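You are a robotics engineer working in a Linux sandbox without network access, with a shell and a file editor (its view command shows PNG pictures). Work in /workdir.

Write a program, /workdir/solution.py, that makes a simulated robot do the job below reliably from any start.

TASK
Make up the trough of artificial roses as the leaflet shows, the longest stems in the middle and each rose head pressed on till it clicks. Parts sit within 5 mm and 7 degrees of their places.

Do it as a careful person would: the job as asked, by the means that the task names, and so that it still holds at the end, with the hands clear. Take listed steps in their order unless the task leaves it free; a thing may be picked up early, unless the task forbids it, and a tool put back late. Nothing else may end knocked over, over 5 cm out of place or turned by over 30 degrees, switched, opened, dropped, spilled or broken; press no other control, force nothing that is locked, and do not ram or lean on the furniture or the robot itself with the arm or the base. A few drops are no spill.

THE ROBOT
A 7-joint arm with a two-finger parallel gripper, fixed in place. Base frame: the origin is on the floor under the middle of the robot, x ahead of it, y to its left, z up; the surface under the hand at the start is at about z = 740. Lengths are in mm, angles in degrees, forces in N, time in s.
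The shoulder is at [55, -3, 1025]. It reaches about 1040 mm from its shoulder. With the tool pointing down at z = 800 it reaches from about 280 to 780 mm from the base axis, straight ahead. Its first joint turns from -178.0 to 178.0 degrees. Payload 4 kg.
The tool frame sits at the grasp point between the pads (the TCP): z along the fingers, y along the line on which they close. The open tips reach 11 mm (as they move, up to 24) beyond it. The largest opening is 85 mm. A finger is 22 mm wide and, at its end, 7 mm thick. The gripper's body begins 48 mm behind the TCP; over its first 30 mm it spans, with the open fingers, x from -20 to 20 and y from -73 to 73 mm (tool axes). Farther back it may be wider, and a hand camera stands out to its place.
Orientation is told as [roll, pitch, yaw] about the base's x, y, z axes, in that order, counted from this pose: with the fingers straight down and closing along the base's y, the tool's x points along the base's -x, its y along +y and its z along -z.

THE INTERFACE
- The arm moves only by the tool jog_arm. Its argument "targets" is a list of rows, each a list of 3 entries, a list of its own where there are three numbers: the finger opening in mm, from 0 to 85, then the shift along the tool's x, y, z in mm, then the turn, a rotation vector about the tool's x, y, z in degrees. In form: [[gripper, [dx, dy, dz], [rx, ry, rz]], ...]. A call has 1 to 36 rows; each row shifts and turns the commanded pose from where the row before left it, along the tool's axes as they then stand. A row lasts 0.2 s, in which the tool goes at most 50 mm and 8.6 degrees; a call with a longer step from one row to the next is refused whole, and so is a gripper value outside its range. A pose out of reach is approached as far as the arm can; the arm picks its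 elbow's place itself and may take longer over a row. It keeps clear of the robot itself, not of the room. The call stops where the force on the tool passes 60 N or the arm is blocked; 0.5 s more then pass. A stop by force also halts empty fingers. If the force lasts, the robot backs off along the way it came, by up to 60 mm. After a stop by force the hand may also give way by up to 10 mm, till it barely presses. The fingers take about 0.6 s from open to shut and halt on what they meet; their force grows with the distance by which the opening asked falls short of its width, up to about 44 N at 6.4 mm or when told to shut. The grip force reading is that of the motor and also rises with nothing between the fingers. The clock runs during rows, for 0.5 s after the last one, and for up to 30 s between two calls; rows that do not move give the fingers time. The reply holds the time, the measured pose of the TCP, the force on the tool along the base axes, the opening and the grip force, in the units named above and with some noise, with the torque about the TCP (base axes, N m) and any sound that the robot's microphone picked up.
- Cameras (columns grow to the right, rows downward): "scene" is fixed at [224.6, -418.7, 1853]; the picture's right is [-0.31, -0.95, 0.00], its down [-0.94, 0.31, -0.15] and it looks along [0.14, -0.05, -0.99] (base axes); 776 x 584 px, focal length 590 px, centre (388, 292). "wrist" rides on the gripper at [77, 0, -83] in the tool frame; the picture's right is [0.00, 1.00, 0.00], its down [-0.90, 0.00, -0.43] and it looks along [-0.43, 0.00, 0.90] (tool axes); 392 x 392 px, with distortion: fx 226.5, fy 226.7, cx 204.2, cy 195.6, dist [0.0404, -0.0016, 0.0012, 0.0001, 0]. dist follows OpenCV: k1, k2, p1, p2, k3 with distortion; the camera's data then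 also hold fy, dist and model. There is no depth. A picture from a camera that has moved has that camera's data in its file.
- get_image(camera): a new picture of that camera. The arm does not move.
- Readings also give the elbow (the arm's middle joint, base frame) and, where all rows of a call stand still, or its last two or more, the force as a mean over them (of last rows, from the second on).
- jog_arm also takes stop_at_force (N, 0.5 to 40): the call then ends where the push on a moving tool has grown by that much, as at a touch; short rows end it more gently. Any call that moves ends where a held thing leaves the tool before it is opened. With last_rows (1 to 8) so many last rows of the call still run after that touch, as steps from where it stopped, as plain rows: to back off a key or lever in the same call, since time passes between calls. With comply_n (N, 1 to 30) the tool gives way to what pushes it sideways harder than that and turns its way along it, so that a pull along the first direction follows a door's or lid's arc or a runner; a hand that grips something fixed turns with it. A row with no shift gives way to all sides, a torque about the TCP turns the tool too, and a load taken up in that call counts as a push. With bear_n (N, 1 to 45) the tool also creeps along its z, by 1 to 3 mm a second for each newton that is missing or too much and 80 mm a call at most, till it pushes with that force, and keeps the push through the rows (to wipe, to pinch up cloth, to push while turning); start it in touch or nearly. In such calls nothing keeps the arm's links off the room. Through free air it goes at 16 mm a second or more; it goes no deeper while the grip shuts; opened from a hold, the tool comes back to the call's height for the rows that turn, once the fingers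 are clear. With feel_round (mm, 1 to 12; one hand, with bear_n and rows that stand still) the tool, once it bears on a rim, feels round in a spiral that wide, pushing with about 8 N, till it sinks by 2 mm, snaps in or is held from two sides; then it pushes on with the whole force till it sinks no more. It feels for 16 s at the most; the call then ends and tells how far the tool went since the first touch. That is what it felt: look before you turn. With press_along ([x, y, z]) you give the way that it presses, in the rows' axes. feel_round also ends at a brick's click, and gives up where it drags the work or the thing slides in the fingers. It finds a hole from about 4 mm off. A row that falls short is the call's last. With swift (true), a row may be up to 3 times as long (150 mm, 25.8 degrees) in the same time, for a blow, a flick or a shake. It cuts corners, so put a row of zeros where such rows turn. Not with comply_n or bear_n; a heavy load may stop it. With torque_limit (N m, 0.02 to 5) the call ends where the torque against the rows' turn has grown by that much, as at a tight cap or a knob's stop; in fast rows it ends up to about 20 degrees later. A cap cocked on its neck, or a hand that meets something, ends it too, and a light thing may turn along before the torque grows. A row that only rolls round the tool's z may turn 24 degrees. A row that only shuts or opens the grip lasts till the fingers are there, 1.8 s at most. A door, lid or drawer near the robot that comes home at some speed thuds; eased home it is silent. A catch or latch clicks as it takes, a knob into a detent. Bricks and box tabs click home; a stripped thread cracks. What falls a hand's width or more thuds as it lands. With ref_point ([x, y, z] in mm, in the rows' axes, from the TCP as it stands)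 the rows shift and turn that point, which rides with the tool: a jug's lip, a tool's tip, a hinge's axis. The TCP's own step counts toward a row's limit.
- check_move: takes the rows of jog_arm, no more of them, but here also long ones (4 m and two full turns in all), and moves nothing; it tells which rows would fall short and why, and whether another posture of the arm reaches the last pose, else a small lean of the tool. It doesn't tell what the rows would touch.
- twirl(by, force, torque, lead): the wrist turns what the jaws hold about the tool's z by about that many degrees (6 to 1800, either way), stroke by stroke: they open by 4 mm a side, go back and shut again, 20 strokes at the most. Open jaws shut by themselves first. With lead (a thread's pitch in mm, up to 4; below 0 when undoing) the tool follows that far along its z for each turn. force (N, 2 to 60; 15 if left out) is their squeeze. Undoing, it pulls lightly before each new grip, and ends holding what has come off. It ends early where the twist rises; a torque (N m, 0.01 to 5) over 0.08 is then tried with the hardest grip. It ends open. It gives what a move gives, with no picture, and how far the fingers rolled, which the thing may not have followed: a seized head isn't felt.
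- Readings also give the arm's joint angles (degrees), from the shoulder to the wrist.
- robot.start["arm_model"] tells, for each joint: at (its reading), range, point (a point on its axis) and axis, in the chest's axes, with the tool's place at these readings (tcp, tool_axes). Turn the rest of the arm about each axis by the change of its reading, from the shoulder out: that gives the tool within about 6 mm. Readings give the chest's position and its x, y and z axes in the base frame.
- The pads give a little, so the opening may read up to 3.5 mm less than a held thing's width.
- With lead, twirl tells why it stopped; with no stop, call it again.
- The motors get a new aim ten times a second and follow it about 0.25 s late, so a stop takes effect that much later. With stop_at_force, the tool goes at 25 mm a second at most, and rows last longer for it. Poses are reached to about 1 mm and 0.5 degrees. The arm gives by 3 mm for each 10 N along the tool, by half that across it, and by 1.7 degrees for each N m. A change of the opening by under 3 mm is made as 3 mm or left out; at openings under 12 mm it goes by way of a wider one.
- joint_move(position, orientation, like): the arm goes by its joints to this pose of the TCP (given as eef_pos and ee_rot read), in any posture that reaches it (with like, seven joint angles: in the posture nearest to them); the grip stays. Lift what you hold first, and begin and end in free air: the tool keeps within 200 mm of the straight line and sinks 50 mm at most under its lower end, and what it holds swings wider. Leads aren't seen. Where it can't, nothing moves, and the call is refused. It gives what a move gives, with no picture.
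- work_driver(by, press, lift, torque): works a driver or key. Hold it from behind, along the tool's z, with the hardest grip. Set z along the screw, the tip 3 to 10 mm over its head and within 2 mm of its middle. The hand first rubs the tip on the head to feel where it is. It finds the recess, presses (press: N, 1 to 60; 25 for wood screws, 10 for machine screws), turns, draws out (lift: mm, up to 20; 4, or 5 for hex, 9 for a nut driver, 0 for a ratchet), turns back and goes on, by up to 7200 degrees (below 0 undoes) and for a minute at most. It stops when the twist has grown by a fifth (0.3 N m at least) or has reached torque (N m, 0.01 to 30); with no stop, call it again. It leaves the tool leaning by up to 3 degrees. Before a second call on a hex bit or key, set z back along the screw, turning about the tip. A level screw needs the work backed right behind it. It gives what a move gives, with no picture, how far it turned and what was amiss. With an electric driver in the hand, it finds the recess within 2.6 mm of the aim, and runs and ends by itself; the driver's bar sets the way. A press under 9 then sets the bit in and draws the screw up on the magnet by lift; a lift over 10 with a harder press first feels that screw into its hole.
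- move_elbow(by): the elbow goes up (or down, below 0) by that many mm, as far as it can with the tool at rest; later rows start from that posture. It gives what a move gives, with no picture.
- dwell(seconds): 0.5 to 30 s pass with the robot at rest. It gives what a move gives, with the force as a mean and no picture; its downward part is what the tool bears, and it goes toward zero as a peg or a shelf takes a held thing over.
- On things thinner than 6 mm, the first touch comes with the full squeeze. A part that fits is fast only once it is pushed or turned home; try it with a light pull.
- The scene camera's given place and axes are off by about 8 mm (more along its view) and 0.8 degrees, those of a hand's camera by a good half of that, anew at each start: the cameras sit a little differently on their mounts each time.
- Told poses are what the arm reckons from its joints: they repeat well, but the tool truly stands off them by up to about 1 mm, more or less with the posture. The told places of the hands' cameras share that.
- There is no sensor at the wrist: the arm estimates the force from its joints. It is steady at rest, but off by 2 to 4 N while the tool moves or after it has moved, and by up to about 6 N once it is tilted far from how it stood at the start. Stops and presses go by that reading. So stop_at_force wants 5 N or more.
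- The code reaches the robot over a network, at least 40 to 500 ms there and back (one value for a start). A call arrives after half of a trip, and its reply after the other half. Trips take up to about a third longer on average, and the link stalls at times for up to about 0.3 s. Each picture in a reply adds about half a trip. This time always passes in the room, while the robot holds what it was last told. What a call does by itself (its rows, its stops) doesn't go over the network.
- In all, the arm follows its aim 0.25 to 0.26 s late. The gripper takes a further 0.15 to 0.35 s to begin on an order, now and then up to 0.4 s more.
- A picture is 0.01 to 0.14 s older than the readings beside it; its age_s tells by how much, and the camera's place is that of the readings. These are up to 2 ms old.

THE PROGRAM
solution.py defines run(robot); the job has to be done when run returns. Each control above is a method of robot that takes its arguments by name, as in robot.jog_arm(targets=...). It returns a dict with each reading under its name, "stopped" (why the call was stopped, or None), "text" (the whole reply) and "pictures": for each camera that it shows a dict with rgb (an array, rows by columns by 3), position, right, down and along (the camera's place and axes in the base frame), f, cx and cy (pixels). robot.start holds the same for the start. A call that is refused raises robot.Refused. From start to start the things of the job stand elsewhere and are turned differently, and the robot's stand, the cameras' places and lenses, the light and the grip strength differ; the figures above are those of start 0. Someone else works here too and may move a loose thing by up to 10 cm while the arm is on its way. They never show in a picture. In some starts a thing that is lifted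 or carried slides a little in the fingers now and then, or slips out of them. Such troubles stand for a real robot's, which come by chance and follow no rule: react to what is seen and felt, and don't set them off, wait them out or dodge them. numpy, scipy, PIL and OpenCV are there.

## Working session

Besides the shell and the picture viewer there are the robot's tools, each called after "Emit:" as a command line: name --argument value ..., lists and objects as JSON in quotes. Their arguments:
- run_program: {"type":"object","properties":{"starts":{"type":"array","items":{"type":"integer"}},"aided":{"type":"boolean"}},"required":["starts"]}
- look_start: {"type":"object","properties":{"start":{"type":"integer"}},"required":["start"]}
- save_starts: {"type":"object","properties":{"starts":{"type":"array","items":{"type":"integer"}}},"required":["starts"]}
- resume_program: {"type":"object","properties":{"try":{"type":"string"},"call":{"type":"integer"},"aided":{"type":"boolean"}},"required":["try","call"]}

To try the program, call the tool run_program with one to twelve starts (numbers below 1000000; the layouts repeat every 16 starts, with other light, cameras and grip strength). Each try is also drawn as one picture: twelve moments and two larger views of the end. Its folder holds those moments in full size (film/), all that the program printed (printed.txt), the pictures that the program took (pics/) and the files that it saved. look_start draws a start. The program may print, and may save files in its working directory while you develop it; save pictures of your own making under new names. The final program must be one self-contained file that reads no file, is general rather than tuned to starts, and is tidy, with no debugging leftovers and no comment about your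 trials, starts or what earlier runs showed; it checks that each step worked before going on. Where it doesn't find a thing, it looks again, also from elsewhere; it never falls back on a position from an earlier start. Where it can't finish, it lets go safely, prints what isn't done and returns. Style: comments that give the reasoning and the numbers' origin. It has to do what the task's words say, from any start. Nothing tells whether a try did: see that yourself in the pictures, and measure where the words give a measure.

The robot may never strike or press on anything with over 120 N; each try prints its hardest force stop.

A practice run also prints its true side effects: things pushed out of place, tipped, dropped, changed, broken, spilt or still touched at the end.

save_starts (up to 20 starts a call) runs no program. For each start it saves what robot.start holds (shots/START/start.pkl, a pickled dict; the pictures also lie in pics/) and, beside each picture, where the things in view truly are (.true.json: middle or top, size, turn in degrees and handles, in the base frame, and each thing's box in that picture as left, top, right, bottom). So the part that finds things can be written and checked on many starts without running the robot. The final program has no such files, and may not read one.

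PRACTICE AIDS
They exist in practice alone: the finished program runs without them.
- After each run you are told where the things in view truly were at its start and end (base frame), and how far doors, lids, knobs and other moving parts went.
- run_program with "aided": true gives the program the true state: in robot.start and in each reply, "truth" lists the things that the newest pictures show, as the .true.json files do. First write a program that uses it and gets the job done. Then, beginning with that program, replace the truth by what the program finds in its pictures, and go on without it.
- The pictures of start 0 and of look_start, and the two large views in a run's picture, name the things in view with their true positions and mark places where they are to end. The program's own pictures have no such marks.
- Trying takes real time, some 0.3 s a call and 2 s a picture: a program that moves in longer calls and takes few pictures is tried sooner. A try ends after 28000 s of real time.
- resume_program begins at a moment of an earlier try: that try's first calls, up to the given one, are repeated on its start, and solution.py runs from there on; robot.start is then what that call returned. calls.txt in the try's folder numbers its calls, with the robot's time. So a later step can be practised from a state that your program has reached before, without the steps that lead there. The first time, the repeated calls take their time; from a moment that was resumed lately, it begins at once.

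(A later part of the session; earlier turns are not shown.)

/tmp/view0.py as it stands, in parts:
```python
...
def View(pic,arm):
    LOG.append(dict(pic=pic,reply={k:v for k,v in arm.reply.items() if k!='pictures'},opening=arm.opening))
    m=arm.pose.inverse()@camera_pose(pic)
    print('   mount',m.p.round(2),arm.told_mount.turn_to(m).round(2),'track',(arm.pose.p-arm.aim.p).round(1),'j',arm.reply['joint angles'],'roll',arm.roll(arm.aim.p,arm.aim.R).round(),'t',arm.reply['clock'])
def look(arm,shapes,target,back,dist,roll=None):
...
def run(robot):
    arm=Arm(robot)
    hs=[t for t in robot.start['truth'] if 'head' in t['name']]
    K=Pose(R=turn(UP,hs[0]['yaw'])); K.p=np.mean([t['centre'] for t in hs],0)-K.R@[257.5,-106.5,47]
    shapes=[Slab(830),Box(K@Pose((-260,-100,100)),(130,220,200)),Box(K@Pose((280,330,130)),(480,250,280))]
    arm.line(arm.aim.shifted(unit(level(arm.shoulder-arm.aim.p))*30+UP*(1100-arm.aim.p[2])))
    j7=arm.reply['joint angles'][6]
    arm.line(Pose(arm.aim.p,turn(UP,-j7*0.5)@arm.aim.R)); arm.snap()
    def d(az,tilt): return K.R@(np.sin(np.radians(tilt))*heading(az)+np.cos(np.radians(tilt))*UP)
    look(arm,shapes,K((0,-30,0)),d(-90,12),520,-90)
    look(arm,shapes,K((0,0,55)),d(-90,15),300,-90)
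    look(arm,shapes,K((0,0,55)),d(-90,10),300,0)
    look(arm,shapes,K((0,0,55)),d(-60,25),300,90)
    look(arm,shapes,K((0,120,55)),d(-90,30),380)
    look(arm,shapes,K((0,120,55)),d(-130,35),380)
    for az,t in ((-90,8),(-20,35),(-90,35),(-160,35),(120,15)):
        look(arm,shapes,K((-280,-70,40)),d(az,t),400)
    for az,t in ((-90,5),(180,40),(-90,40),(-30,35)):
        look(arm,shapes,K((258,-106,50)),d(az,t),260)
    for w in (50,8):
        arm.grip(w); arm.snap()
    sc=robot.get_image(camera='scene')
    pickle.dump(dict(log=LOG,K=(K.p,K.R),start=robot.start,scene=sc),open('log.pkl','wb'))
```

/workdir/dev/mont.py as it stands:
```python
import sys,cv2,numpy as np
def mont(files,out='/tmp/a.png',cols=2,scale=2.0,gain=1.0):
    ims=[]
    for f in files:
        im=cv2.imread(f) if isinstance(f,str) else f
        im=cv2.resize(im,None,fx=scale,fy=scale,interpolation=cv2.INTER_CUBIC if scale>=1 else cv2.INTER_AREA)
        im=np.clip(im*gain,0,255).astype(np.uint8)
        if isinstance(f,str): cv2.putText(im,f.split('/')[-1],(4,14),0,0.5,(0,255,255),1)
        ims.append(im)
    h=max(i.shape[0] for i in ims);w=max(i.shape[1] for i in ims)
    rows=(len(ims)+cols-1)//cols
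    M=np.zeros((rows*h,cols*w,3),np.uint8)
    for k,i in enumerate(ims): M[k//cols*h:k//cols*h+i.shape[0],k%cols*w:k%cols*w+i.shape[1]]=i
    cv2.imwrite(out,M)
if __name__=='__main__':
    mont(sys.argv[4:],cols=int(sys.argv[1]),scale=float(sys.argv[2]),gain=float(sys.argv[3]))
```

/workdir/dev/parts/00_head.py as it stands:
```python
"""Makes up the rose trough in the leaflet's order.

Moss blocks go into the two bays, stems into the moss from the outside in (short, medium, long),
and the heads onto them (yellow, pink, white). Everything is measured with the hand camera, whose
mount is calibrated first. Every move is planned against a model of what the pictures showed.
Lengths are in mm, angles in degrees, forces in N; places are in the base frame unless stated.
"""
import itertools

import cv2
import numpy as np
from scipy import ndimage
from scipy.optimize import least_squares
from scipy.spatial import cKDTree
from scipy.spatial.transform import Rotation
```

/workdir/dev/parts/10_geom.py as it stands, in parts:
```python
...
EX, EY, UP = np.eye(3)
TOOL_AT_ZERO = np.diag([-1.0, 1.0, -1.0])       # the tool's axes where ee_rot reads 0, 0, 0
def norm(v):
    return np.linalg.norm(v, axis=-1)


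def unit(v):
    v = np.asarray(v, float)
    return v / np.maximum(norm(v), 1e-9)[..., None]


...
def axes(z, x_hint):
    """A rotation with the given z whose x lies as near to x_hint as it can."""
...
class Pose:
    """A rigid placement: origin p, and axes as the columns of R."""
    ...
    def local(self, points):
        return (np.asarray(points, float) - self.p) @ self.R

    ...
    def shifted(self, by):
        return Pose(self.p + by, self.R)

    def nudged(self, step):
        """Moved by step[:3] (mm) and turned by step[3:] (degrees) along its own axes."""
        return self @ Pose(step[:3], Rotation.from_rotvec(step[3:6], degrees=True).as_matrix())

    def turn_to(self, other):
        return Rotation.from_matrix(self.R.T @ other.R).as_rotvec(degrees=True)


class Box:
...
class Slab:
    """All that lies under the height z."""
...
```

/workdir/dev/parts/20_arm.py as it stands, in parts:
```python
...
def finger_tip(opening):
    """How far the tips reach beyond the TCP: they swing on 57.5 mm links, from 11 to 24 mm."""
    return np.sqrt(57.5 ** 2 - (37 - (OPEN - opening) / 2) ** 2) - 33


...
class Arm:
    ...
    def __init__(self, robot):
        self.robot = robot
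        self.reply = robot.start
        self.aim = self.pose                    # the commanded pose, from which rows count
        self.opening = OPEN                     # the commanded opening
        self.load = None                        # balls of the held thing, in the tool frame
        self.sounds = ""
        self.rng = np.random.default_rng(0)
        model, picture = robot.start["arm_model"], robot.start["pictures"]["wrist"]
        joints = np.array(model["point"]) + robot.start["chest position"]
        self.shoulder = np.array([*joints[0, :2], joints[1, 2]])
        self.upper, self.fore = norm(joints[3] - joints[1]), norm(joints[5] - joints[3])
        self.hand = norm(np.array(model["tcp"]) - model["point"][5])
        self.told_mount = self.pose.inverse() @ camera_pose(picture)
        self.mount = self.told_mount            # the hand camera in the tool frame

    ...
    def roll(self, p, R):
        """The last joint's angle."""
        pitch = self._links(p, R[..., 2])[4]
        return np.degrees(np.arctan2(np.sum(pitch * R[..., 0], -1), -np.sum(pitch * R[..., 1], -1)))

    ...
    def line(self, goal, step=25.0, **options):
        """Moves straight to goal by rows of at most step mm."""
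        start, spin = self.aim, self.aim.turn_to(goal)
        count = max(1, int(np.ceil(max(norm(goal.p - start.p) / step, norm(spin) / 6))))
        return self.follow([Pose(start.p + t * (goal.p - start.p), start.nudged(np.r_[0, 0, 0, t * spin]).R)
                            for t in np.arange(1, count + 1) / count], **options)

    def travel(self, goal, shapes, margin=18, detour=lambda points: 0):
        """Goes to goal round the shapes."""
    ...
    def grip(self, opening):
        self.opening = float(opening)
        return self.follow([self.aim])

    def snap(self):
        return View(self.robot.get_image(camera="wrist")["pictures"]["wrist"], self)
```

View /tmp/a.png

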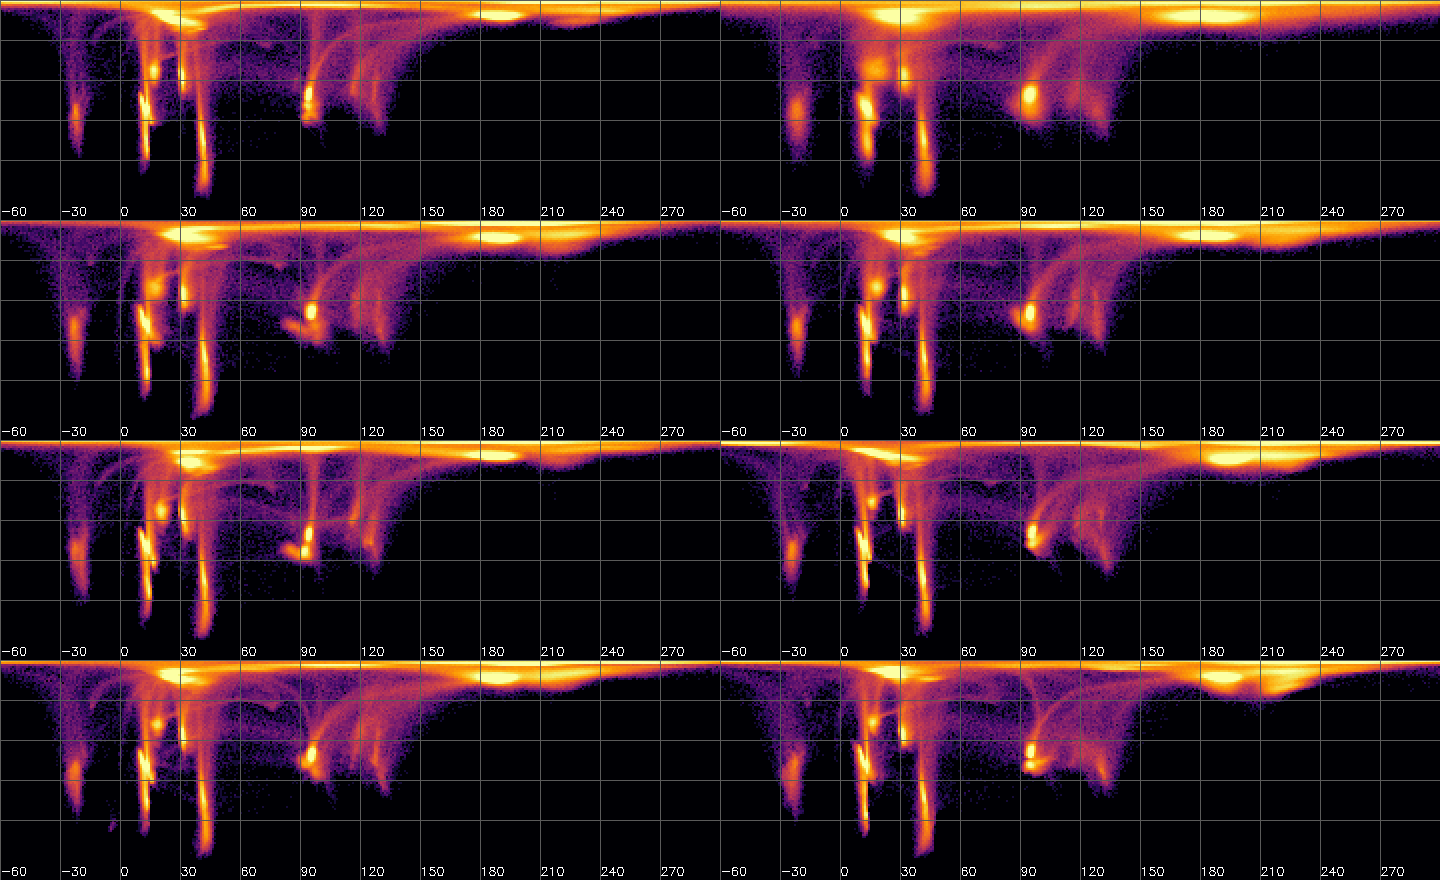

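```bash
cd /workdir/dev; cat > parts/30_view.py <<'E'

# ---------------------------------------------------------------------------------------------
# Pictures
# ---------------------------------------------------------------------------------------------
# Hue range, least and most saturation of each material, once the table top is balanced to grey.
COLOURS = {
    "pink": (-40, -8, 0.28, 1), "clay": (3, 20, 0.40, 1), "wood": (24, 37, 0.24, 0.55),
    "yellow": (35, 52, 0.50, 1), "moss": (76, 107, 0.28, 1), "stem": (107, 155, 0.20, 1),
    "green": (62, 160, 0.18, 1),
}


def camera_pose(picture):
    R = np.column_stack([picture["right"], picture["down"], picture["along"]])
    return Pose(picture["position"], Rotation.from_matrix(R).as_matrix())


def table_grey(rgb):
    """The colour of the table top: that of the brighter of the nearly colourless pixels."""
    smooth = cv2.GaussianBlur(rgb.astype(np.float32), (0, 0), 1)
    high, low = smooth.max(axis=2), smooth.min(axis=2)
    plain = high - low < 0.3 * high
    return np.median(smooth[plain & (high >= np.percentile(high[plain], 80))], axis=0)


class View:
    """A picture with its camera. fix is the true camera's pose within the told one."""

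    def __init__(self, picture, grey=None, fix=Pose(), opening=None):
        self.told, self.fix, self.opening = camera_pose(picture), fix, opening
        self.focal = np.array([picture["f"], picture.get("fy", picture["f"])])
        self.centre = np.array([picture["cx"], picture["cy"]])
        self.dist = np.array(picture.get("dist", np.zeros(5)), float)
        self.raw = picture["rgb"]
        self.size = np.array(self.raw.shape[1::-1])
        self.balance(table_grey(self.raw) if grey is None else grey)

    def balance(self, grey):
        self.rgb = cv2.GaussianBlur((self.raw / grey).astype(np.float32), (0, 0), 0.7)
        self.masks = {}

    @property
    def pose(self):
        return self.told @ self.fix

    @property
    def greenness(self):
        """Green less red. It is linear in the colours, so blur does not shift its edges."""
        return self.rgb[..., 1] - self.rgb[..., 0]

    def mask(self, colour):
        if colour not in self.masks:
            hue, saturation, value = cv2.split(cv2.cvtColor(self.rgb, cv2.COLOR_RGB2HSV))
            low, high, least, most = COLOURS[colour]
            self.masks[colour] = (((hue - low) % 360 <= high - low) & (saturation >= least)
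                                  & (saturation <= most) & (saturation * value > 0.035) & self.unmasked())
        return self.masks[colour]

    def unmasked(self):
        """The pixels that the gripper does not cover."""
        if "hand" not in self.masks:
            covered = np.zeros(self.raw.shape[:2], np.uint8)
            if self.opening is not None:
                mount = NOMINAL_MOUNT @ self.fix
                for part in gripper_outline(self.opening):
                    hull = cv2.convexHull(np.int32(self.pixels(mount.local(part)) + 0.5))
                    cv2.fillConvexPoly(covered, hull, 1)
            self.masks["hand"] = cv2.dilate(covered, np.ones((5, 5), np.uint8)) == 0
        return self.masks["hand"]

    def pixels(self, local):
        """Columns and rows of points given in the camera's frame; far off for those behind it."""
        x, y = np.moveaxis(np.clip(local[..., :2] / np.maximum(local[..., 2:], 1e-3), -3, 3), -1, 0)
        k1, k2, p1, p2, _ = self.dist
        r2 = x * x + y * y
        radial = 1 + np.minimum(r2, 3) * (k1 + k2 * np.minimum(r2, 3))
        bent = [x * radial + 2 * p1 * x * y + p2 * (r2 + 2 * x * x), y * radial + 2 * p2 * x * y + p1 * (r2 + 2 * y * y)]
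        return np.stack(bent, axis=-1) * self.focal + self.centre

    def project(self, points):
        return self.pixels(self.pose.local(points))

    def rays(self, pixels):
        matrix = np.array([[self.focal[0], 0, self.centre[0]], [0, self.focal[1], self.centre[1]], [0, 0, 1]])
        flat = cv2.undistortPoints(np.array(pixels, float).reshape(-1, 1, 2), matrix, self.dist)[:, 0]
        return unit(np.c_[flat, np.ones(len(flat))] @ self.pose.R.T)

    def on_level(self, pixels, z):
        """Where the pixels' rays meet the height z."""
        rays, eye = self.rays(pixels), self.pose.p
        return eye + rays * ((z - eye[2]) / np.minimum(rays[:, 2], -0.02))[:, None]

    def scale(self, points):
        """Pixels for each mm at these points."""
        return self.focal[0] / np.maximum(self.pose.local(points)[..., 2], 1)

    def at(self, image, pixels, outside=0):
        """The image's values at the nearest pixels."""
        index = np.rint(pixels).astype(int)
        inside = np.all((index >= 2) & (index < self.size - 2), axis=-1)
        index = index * inside[..., None]
        return np.where(inside, image[index[..., 1], index[..., 0]], outside)

    def shows(self, pixels):
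        return self.at(self.unmasked(), pixels, False)

    def sample(self, image, pixels):
        return ndimage.map_coordinates(image, [pixels[..., 1], pixels[..., 0]], order=1, mode="nearest")

    def normals(self, points, along, outward):
        """In the picture: the points, and unit normals of their edges that point outward."""
        here = self.project(points)
        normal = unit(self.project(points + 0.5 * along) - here)[:, ::-1] * [1, -1]
        return here, normal * np.sign(np.sum(normal * (self.project(points + 0.5 * outward) - here), -1))[:, None]

    def steepest_fall(self, image, here, normal, reach, least):
        """Looks up to reach px either way along each normal for the place where the image falls most.

        Gives the offsets in px, NaN where there is no fall of at least least per px.
        """
        steps = np.arange(-reach - 1.5, reach + 1.51, 0.5)
        lines = here[:, None] + steps[:, None] * normal[:, None]
        beside = normal[:, None, ::-1] * [1, -1]
        profile = np.mean([self.sample(image, lines + k * beside) for k in (-1, 0, 1)], axis=0)
        fall = -ndimage.gaussian_filter1d(profile, 1.4, axis=1, order=1, mode="nearest") * 2
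        best = 2 + np.argmax(fall[:, 2:-2] * (1 - 0.3 * (steps[2:-2] / reach) ** 2), axis=1)
        before, peak, after = (fall[np.arange(len(best)), best + k] for k in (-1, 0, 1))
        offset = steps[best] + 0.25 * np.clip((before - after) / np.minimum(before - 2 * peak + after, -1e-9), -2, 2)
        good = (peak > least) & (np.abs(offset) < reach) & self.shows(here + offset[:, None] * normal)
        return np.where(good, offset, np.nan)


NOMINAL_MOUNT = Pose((77, 0, -83.4), axes((-0.4305, 0, 0.9026), EY))


def gripper_outline(opening):
    """Corner sets, in the tool frame, of convex parts that cover what the camera sees of the gripper."""
    half, tip = opening / 2, finger_tip(opening)

    def prism(width, profile):
        return np.array([(x, y, z) for x in (-width, width) for y, z in profile])

    parts = [prism(11, [(half, tip), (half + 7.5, tip), (half, tip - 38), (half + 7.5, tip - 38)]),
             prism(14, [(half + 7, tip - 8), (half + 20, tip - 35), (half + 7, tip - 38)]),
             prism(20, [(half + 1, tip - 40), (half + 14, tip - 37), (half + 34, tip - 48), (70, -75), (7, -77)])]
    return parts + [part * [1, -1, 1] for part in parts] + [prism(20, [(-30, -62), (30, -62), (-30, -75), (30, -75)])]


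def edge_points(corners, spacing, margin=3):
    """Points round a flat convex polygon, with the edge's direction and the outward direction."""
    corners, rows = np.array(corners, float), []
    for a, b in zip(corners, np.roll(corners, -1, axis=0)):
        along, middle = unit(b - a), (a + b) / 2 - corners.mean(axis=0)
        for s in np.linspace(margin, norm(b - a) - margin, max(2, int(norm(b - a) / spacing))):
            rows.append([a + s * along, along, unit(middle - (middle @ along) * along)])
    return np.moveaxis(np.array(rows), 1, 0)


def rectangle(x0, x1, y0, y1, z):
    return [(x0, y0, z), (x1, y0, z), (x1, y1, z), (x0, y1, z)]


def solve(residuals, count, scale=0.5):
    """A least-squares fit from zero that gives little weight to errors beyond scale."""
    return least_squares(residuals, np.zeros(count), loss="cauchy", f_scale=scale, max_nfev=15,
                         diff_step=None, x_scale=1.0).x

E
cat > lib.py <<'E'
import glob,pickle,sys,os
D=os.path.dirname(os.path.abspath(__file__))
for f in sorted(glob.glob(D+'/parts/*.py')): exec(compile(open(f).read(),f,'exec'),globals())
sys.path.insert(0,D)
from mont import mont
def load(s):
    d=pickle.load(open(f'{D}/../data/s{s}.pkl','rb'))
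    grey=np.median([table_grey(L['pic']['rgb']) for L in d['log'][:7]],0)
    V=[View(L['pic'],grey,opening=L['reply']['opening']) for L in d['log']]
    for v,L in zip(V,d['log']):
        v.tool=Pose(L['reply']['eef_pos'],Rotation.from_euler('xyz',L['reply']['ee_rot'],degrees=True).as_matrix()@TOOL_AT_ZERO)
    return d,V,Pose(*d['K'])
def draw(v,pts=(),scale=2,col=(0,255,255),im=None,px=False):
    if im is None: im=cv2.resize(np.clip(v.raw[:,:,::-1]*1.3,0,255).astype(np.uint8),None,fx=scale,fy=scale,interpolation=cv2.INTER_CUBIC)
    if len(pts):
        for q in (pts if px else v.project(np.array(pts))).reshape(-1,2):
            if np.all(np.isfinite(q)) and np.all(np.abs(q)<2000): cv2.circle(im,tuple(np.int32(((q+0.5)*scale-0.5)*16)),12,col,-1,cv2.LINE_AA,4)
    return im
E
cat > /tmp/cal.py <<'E'
import sys; sys.path.insert(0,'/workdir/dev')
from lib import *
def rim(dims):
    L,W,l,w,dv=dims
    a=edge_points(rectangle(-L,L,-W,W,0),6); b=edge_points(rectangle(-l,l,-w,w,0),6)
    b[2]*=-1
    return np.concatenate([a,b],1)
dims0=np.array([162,35,153,26,2.])
P0=rim(dims0)
def pts(dd):
    P=P0[0].copy(); outer=(np.abs(P[:,0])>161)|(np.abs(P[:,1])>34)
    ex=np.abs(P0[2][:,0])>.5
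    P+=P0[2]*np.where(outer,np.where(ex,dd[0],dd[1]),np.where(ex,-dd[2],-dd[3]))[:,None]
    return P
res={}
for s in (4,7,8,10,12,13,21,27):
  for src in ('cam','tool'):
    d,V,K=load(s); V=V[1:12]
    if src=='tool':
        for v in V: v.told=v.tool@NOMINAL_MOUNT
    T=K@Pose((0,0,55)); fix=Pose(); dd=np.zeros(4); pp=np.zeros(2)
    for it,reach in enumerate((8,6,4,3,2,2)):
        obs=[]
        for v in V:
            v.fix=fix; v.masks={}
            P=T(pts(dd)); here,n=v.normals(P,P0[1]@T.R.T,P0[2]@T.R.T)
            off=v.steepest_fall(v.rgb[...,0],here,n,reach,0.02)
            # skip edges with a narrow visible wall
            wall=np.sum((v.project(P-38*UP)-here)*n,-1)
            ok=np.isfinite(off)&((wall<0.3)|(wall>5)|(it<2))
            obs.append((v,ok,here[ok]+off[ok,None]*n[ok],n[ok]))
        def R(x):
            f=fix.nudged(x[:6]); t=T.nudged(np.r_[x[6:9],0,0,x[9]]); P=t(pts(dd+x[10:14]*(it>2)))
            return np.concatenate([np.sum((v.pixels((v.told@f).local(P[ok]))-q)*n,-1) for v,ok,q,n in obs]+[x*0.01])
        x=solve(R,14,0.5 if it>1 else 2); r=R(x)
        fix=fix.nudged(x[:6]); T=T.nudged(np.r_[x[6:9],0,0,x[9]]); dd+=x[10:14]*(it>2)
    print(s,src,'fix',fix.p.round(1),Pose().turn_to(fix).round(2),'T',K.local(T.p).round(1),K.turn_to(T).round(2)[2],'dims',(dims0[:4]+dd).round(1),'n',len(r),'mad',np.median(np.abs(r)).round(3))
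    if src=='cam': res[s]=(fix.p,fix.R,T.p,T.R)
pickle.dump(res,open('/tmp/cal.pkl','wb'))
E
time python3 /tmp/cal.py
```

```text
4 cam fix [-0.1  0.4  4.7] [-0.22  0.23 -0.1 ] T [ 0.6  0.3 54.4] 0.02 dims [162.2  35.1 151.8  25.6] n 1964 mad 0.139
4 tool fix [-0.8  0.7  4.9] [-0.17  0.35 -0.07] T [ 0.2  0.3 54.2] 0.04 dims [162.2  35.1 151.8  25.7] n 1965 mad 0.173
7 cam fix [-1.8 -1.3  6.4] [ 0.34  0.05 -0.05] T [ 1.2  0.3 54.5] -0.08 dims [162.2  35.1 152.1  25.8] n 1901 mad 0.114
7 tool fix [-2.1 -1.5  7.1] [ 0.39  0.02 -0.04] T [ 0.4  0.8 54. ] 0.06 dims [162.   35.  152.3  25.8] n 1900 mad 0.122
8 cam fix [-0.5 -2.1 -2.6] [ 0.5   0.51 -0.28] T [ 1.2 -0.1 54.8] -0.01 dims [161.8  34.7 152.3  25.9] n 1946 mad 0.09
8 tool fix [-0.3 -1.8 -2.5] [ 0.57  0.53 -0.27] T [ 0.9  0.5 54.4] -0.06 dims [162.1  34.7 152.5  25.9] n 1938 mad 0.151
10 cam fix [ 3.4 -1.9 -4.7] [-0.43  0.22 -0.22] T [-0.7  0.1 55.1] -0.01 dims [162.   34.8 152.4  25.9] n 2010 mad 0.116
10 tool fix [ 2.8 -2.1 -3.9] [-0.41  0.3  -0.27] T [-0.   0.6 54.1] 0.05 dims [162.1  34.9 152.5  25.9] n 2011 mad 0.132
12 cam fix [2.7 2.2 9.4] [-0.56  0.22 -0.36] T [ 0.9  0.9 54.6] -0.11 dims [162.1  34.9 152.4  25.9] n 2016 mad 0.086
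12 tool fix [5.7 3.9 6.7] [-0.44 -0.32 -0.5 ] T [ 0.1 -1.3 58.2] -0.07 dims [161.9  34.8 152.4  25.8] n 2028 mad 0.201
13 cam fix [ 3.   3.4 -2.8] [-0.27  0.31 -0.48] T [ 1.2  1.7 54.4] -0.08 dims [162.2  35.  152.3  25.8] n 1962 mad 0.127
13 tool fix [ 2.6  3.8 -2.3] [-0.24  0.37 -0.48] T [ 1.2  1.2 53.9] -0.07 dims [162.2  35.  152.3  25.8] n 1957 mad 0.155
21 cam fix [-1.  -0.3 -4.5] [ 0.03 -0.11 -0.12] T [ 1.   1.2 55.2] -0.07 dims [162.2  35.1 152.1  25.7] n 1969 mad 0.133
21 tool fix [ 0.5 -0.3 -4.1] [ 0.06 -0.3  -0.14] T [ 0.7  0.9 54.2] -0.07 dims [162.3  35.1 152.3  25.7] n 2024 mad 0.146
27 cam fix [-2.   1.4 -5.1] [-0.03  0.23 -0.27] T [ 0.4  0.6 55.6] -0.04 dims [161.7  34.8 152.3  25.9] n 1942 mad 0.115
27 tool fix [-1.6  1.3 -5. ] [-0.03  0.16 -0.33] T [-0.1 -0.1 54.7] 0.03 dims [161.9  34.8 152.4  25.9] n 1939 mad 0.097
real	0m8.337s
user	0m15.384s
sys	0m0.180s
```

```bash
cd /workdir; cat > /tmp/fing.py <<'E'
import sys; sys.path.insert(0,'/workdir/dev')
from lib import *
res=pickle.load(open('/tmp/cal.pkl','rb'))
out=[]
for s in (8,4,12,7):
    d,V,K=load(s)
    Vs=[v for v in V if v.opening>84]
    im=np.mean([v.raw for v in Vs],0)
    v=V[0]; fix=Pose(*res[s][:2]); M=NOMINAL_MOUNT@fix
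    big=cv2.resize(np.clip(im[215:345,40:370,::-1]*2.0,0,255).astype(np.uint8),None,fx=5,fy=5,interpolation=cv2.INTER_CUBIC)
    h=v.opening/2; t=finger_tip(85)
    for sg in (-1,1):
        for x in (-11,11):
          for y in (h,h+7.5):
            for z in (t,t-37.5):
                q=v.pixels(M.local([x,sg*y,z]))-[40,215]
                cv2.circle(big,tuple(np.int32((q+.5)*5)),3,(0,255,255),-1)
    out.append(np.hstack([big[:,:480],big[:,-480:]]))
mont(out,cols=2,scale=1)
E
python3 /tmp/fing.py
```

```text
(no output)
```

View /tmp/a.png

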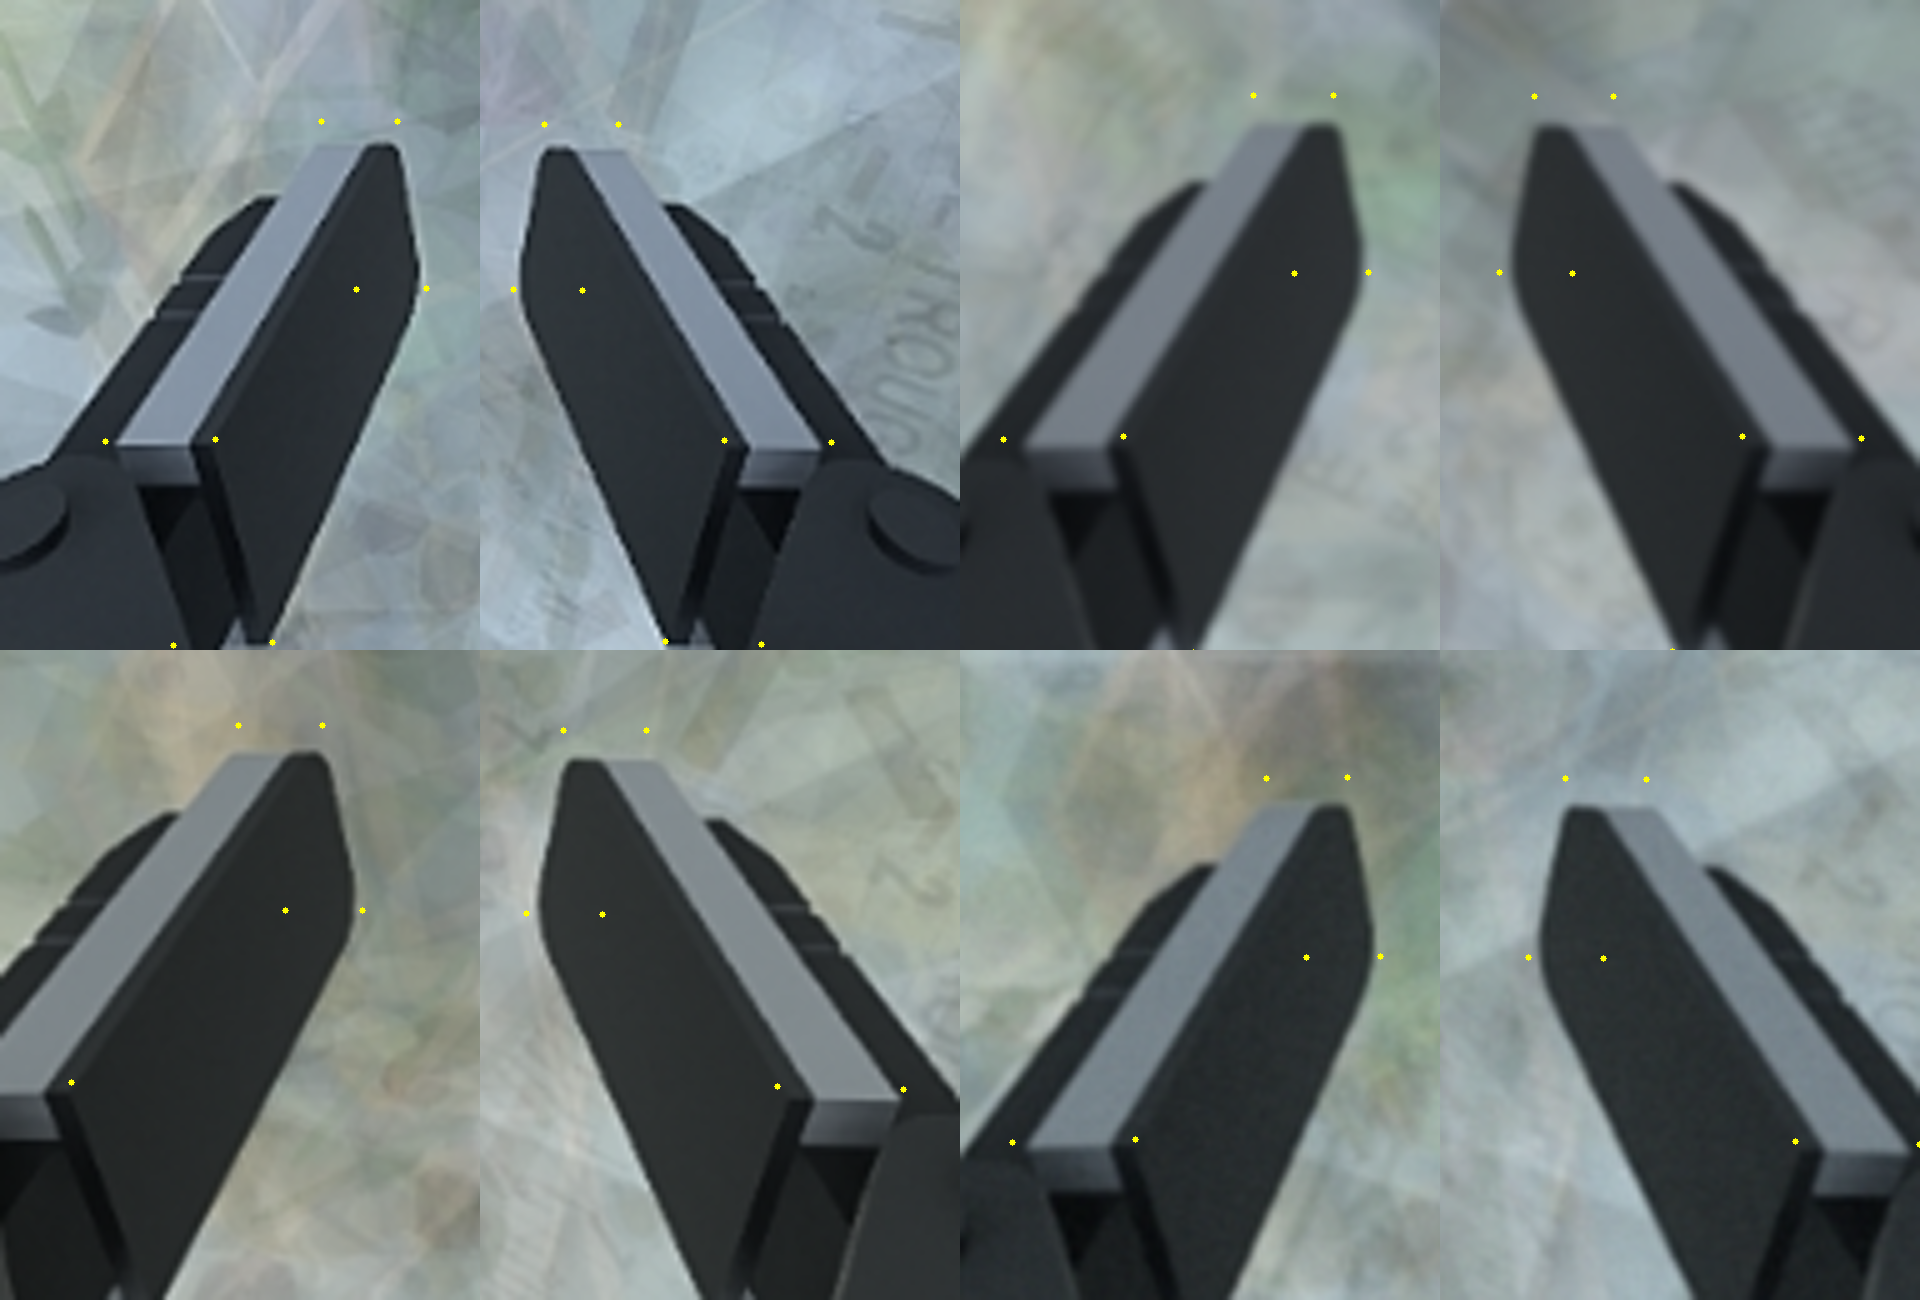

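```bash
cd /workdir; cat > /tmp/fing2.py <<'E'
import sys; sys.path.insert(0,'/workdir/dev')
from lib import *
res=pickle.load(open('/tmp/cal.pkl','rb'))
# edges: start, end, direction bright->dark
def edges(h,t,k):
    E=[((-11,h,t-6),(-11,h,t-33),(1,0,0),12),((-6,h,t+k[0]),(5,h,t+k[0]),(0,0,-1),4),
       ((11,h+1.2+k[1],t-6),(11,h+1.2+k[1],t-35),(0,-1,0),12),((11,h+6.7+k[2],t-18),(11,h+6.7+k[2],t-35),(0,1,0),8),
       ((9,h,t-0.7+k[3]),(9,h+1.5,t-0.7+k[3]),(0,0,-1),2),((11,h+2.6,t-37.5+k[4]),(11,h+5.4,t-37.5+k[4]),(0,0,-1),3)]
    out=[];ids=[]
    for sg in (1,-1):
        for i,(a,b,o,n) in enumerate(E):
            a,b,o=(np.array(w,float)*[1,sg,1] for w in (a,b,o))
            for p in np.linspace(a,b,n): out.append([p,unit(b-a),o]); ids.append(i)
    return np.moveaxis(np.array(out),1,0),np.array(ids)
S=list(res); data={}
for s in S:
    d,V,K=load(s); Vs=[v for v in V if v.opening>84][:8]
    v=V[0]; v.told=NOMINAL_MOUNT; v.fix=Pose(*res[s][:2]); h=v.opening/2; v.opening=None; v.masks={}
    data[s]=(v,np.mean([w.rgb.mean(2) for w in Vs],0),h)
k=np.zeros(5); sh={s:np.zeros(3) for s in S}
for reach in (4,3,2,2):
    obs={}
    for s in S:
        v,im,h=data[s]; (P,A,O),ids=edges(h,11,k)
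        here,n=v.normals(P-sh[s],A,O); off=v.steepest_fall(im,here,n,reach,0.01); ok=np.isfinite(off)
        obs[s]=(ok,here[ok]+off[ok,None]*n[ok],n[ok])
    def R(x):
        r=[]
        for i,s in enumerate(S):
            v,im,h=data[s]; ok,q,n=obs[s]
            d=sh[s]+x[5+3*i:8+3*i]
            r.append(np.sum((v.project(edges(h,11,k+x[:5])[0][0][ok]-d)-q)*n,-1)); r.append(d*0.02)
        return np.concatenate(r)
    x=solve(R,5+3*len(S)); k+=x[:5]
    for i,s in enumerate(S): sh[s]+=x[5+3*i:8+3*i]
print(k.round(2))
for s in S:
    v,im,h=data[s]; ok,q,n=obs[s]; r=np.sum((v.project(edges(h,11,k)[0][0][ok]-sh[s])-q)*n,-1)
    print(s,h,sh[s].round(2),ok.sum(),[round(float(np.mean(r[ids[ok]==i])),2) for i in range(6)],r.std().round(2))
print(np.mean(list(sh.values()),0))
E
python3 /tmp/fing2.py
```

```text
[-0.86  0.15 -0.22 -1.22 -0.89]
4 42.55 [ 0.13 -0.35 -0.21] 82 [-0.17, -0.09, -0.19, -0.07, -0.03, 0.06] 0.1
7 42.6 [-0.16 -0.09 -0.19] 82 [-0.02, 0.02, -0.02, -0.03, -0.1, 0.08] 0.12
8 42.6 [-0.29  0.09 -0.25] 82 [0.11, 0.08, 0.13, 0.05, 0.06, -0.13] 0.13
10 42.55 [-0.57 -0.35  0.52] 82 [0.04, 0.01, 0.06, 0.03, -0.03, 0.02] 0.1
12 42.55 [-0.23 -0.28  0.07] 82 [0.03, 0.03, 0.06, 0.05, -0.02, -0.01] 0.08
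13 42.55 [-0.76  0.35 -0.68] 82 [-0.02, -0.04, -0.02, 0.0, 0.08, -0.05] 0.15
21 42.6 [-0.16  0.69 -0.13] 82 [-0.09, -0.06, -0.13, -0.08, 0.08, -0.0] 0.17
27 42.6 [-0.08  0.3   0.4 ] 82 [0.09, 0.02, 0.09, 0.03, 0.04, -0.02] 0.1
[-0.26392667  0.04425435 -0.060505  ]
```

```bash
cd /workdir/dev; python3 - <<'E'
s=open('/tmp/view0.py').read()
s=s.replace("    print('   mount'","    #print('   mount'")
a=s.index("    look(arm,shapes,K((0,120,55)),d(-90,30),380)"); b=s.index("    sc=robot.get_image")
s=s[:a]+'''    look(arm,shapes,K((0,0,55)),d(-130,30),300,90)
    shapes=[Slab(749),Box(K@Pose((-260,-140,90)),(130,130,220)),Box(K@Pose((280,330,130)),(480,250,280)),Box(K@Pose((0,0,30)),(330,300,60)),Box(K@Pose((260,-100,35)),(130,220,70)),Box(K@Pose((-270,100,20)),(150,200,40)),Box(K@Pose((-330,280,40)),(200,160,80))]
    for az,t in ((-90,5),(-20,30),(-90,30),(-160,30),(0,45),(180,45)):
        look(arm,shapes,K((-267,110,24)),d(az,t),190)
    for az,t in ((0,70),(-40,70),(-120,70),(180,70),(20,50)):
        look(arm,shapes,K((-220,-188,85)),d(az,t),190)
    for az,t in ((180,70),(-140,65),(-40,70),(0,70),(-90,0)):
        look(arm,shapes,K((220,-186,45)),d(az,t),150)
    # is the trough fixed?
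    arm.grip(0); g=Pose(K((-100,0,110)),axes(-UP,K.x)); arm.travel(g,shapes)
    arm.line(g.shifted(-45*UP)); arm.snap()
    print(arm.line(arm.aim.shifted(-30*K.y),step=2,stop_at_force=12),K.local(arm.pose.p),arm.force)
    arm.snap(); arm.line(g.shifted(-45*UP)); arm.line(g)
'''+s[b:]
open('/tmp/view1.py','w').write(s)
E
cat parts/00_head.py parts/10_geom.py parts/20_arm.py /tmp/view1.py > ../solution.py
```

```text
(no output)
```

Emit:
run_program --starts '[8]' --aided true

```text
start 8: the program ran to its end; ended at 97 s after 53 calls; force stops 0; side effects: none; picture: runs/009_start8/film.png
truly, at the start (base frame, mm): moss block middle [409.0, -344.0, 774.0], turned -150.0 degrees; moss block middle [447.0, -582.0, 774.0], turned -135.0 degrees; short stem middle [530.0, -113.0, 815.0], turned -135.0 degrees; medium stem middle [585.0, -167.0, 831.0], turned -135.0 degrees; long stem middle [717.0, -339.0, 764.0], turned 69.0 degrees; long stem middle [532.0, -219.0, 846.0], turned -135.0 degrees; medium stem middle [693.0, -235.0, 767.0], turned -20.0 degrees; short stem middle [477.0, -166.0, 815.0], turned -135.0 degrees; yellow rose head middle [219.0, -530.0, 787.0], turned -135.0 degrees; pink rose head middle [223.0, -640.0, 787.0], turned -135.0 degrees; white rose head middle [163.0, -474.0, 787.0], turned -135.0 degrees; white rose head middle [166.0, -583.0, 787.0], turned -135.0 degrees; pink rose head middle [109.0, -527.0, 787.0], turned -135.0 degrees; yellow rose head middle [276.0, -587.0, 787.0], turned -135.0 degrees; flower kit board middle [414.0, -414.0, 758.0], turned -135.0 degrees
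truly, at the end (base frame, mm): moss block middle [409.0, -344.0, 774.0], turned -150.0 degrees; moss block middle [447.0, -582.0, 774.0], turned -135.0 degrees; medium stem middle [585.0, -167.0, 831.0], turned -135.0 degrees; long stem middle [717.0, -339.0, 764.0], turned 69.0 degrees; long stem middle [532.0, -219.0, 846.0], turned -135.0 degrees; medium stem middle [693.0, -235.0, 767.0], turned -20.0 degrees; short stem middle [476.0, -166.0, 815.0], turned -135.0 degrees; yellow rose head middle [219.0, -530.0, 787.0], turned -135.0 degrees; pink rose head middle [223.0, -640.0, 787.0], turned -135.0 degrees; white rose head middle [163.0, -474.0, 787.0], turned -135.0 degrees; white rose head middle [166.0, -583.0, 787.0], turned -135.0 degrees; pink rose head middle [109.0, -527.0, 787.0], turned -135.0 degrees; yellow rose head middle [276.0, -587.0, 787.0], turned -135.0 degrees; flower trough middle [445.0, -443.0, 772.0], turned -132.0 degrees; flower kit board middle [414.0, -414.0, 758.0], turned -135.0 degrees; yellow school t-shirt middle [873.0, -406.0, 772.0], its own corners (two of the hem, then the upper outer ends) [[944.0, -455.0, 742.0], [876.0, -414.0, 741.0], [909.0, -302.0, 741.0], [861.0, -498.0, 741.0]], the middle of its top edge [829.0, -323.0, 742.0], 20% lying open
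no view [ 716.63279153 -339.04444473  764.        ] [0.5        0.5        0.70710678]
no view [ 162.96818186 -474.10183993  785.        ] [0.07898993 0.90285901 0.42261826]
None [-98.85824749 -30.06175695  65.8       ] [ 2.6 -3.4  0.4]
```

```bash
cd /workdir; cp runs/009_start8/log.pkl data/s1008.pkl; python3 dev/mont.py 4 1.2 1.3 $(ls runs/009_start8/pics/*wrist.png | tail -n +8| head -16)
```

```text
(no output)
```

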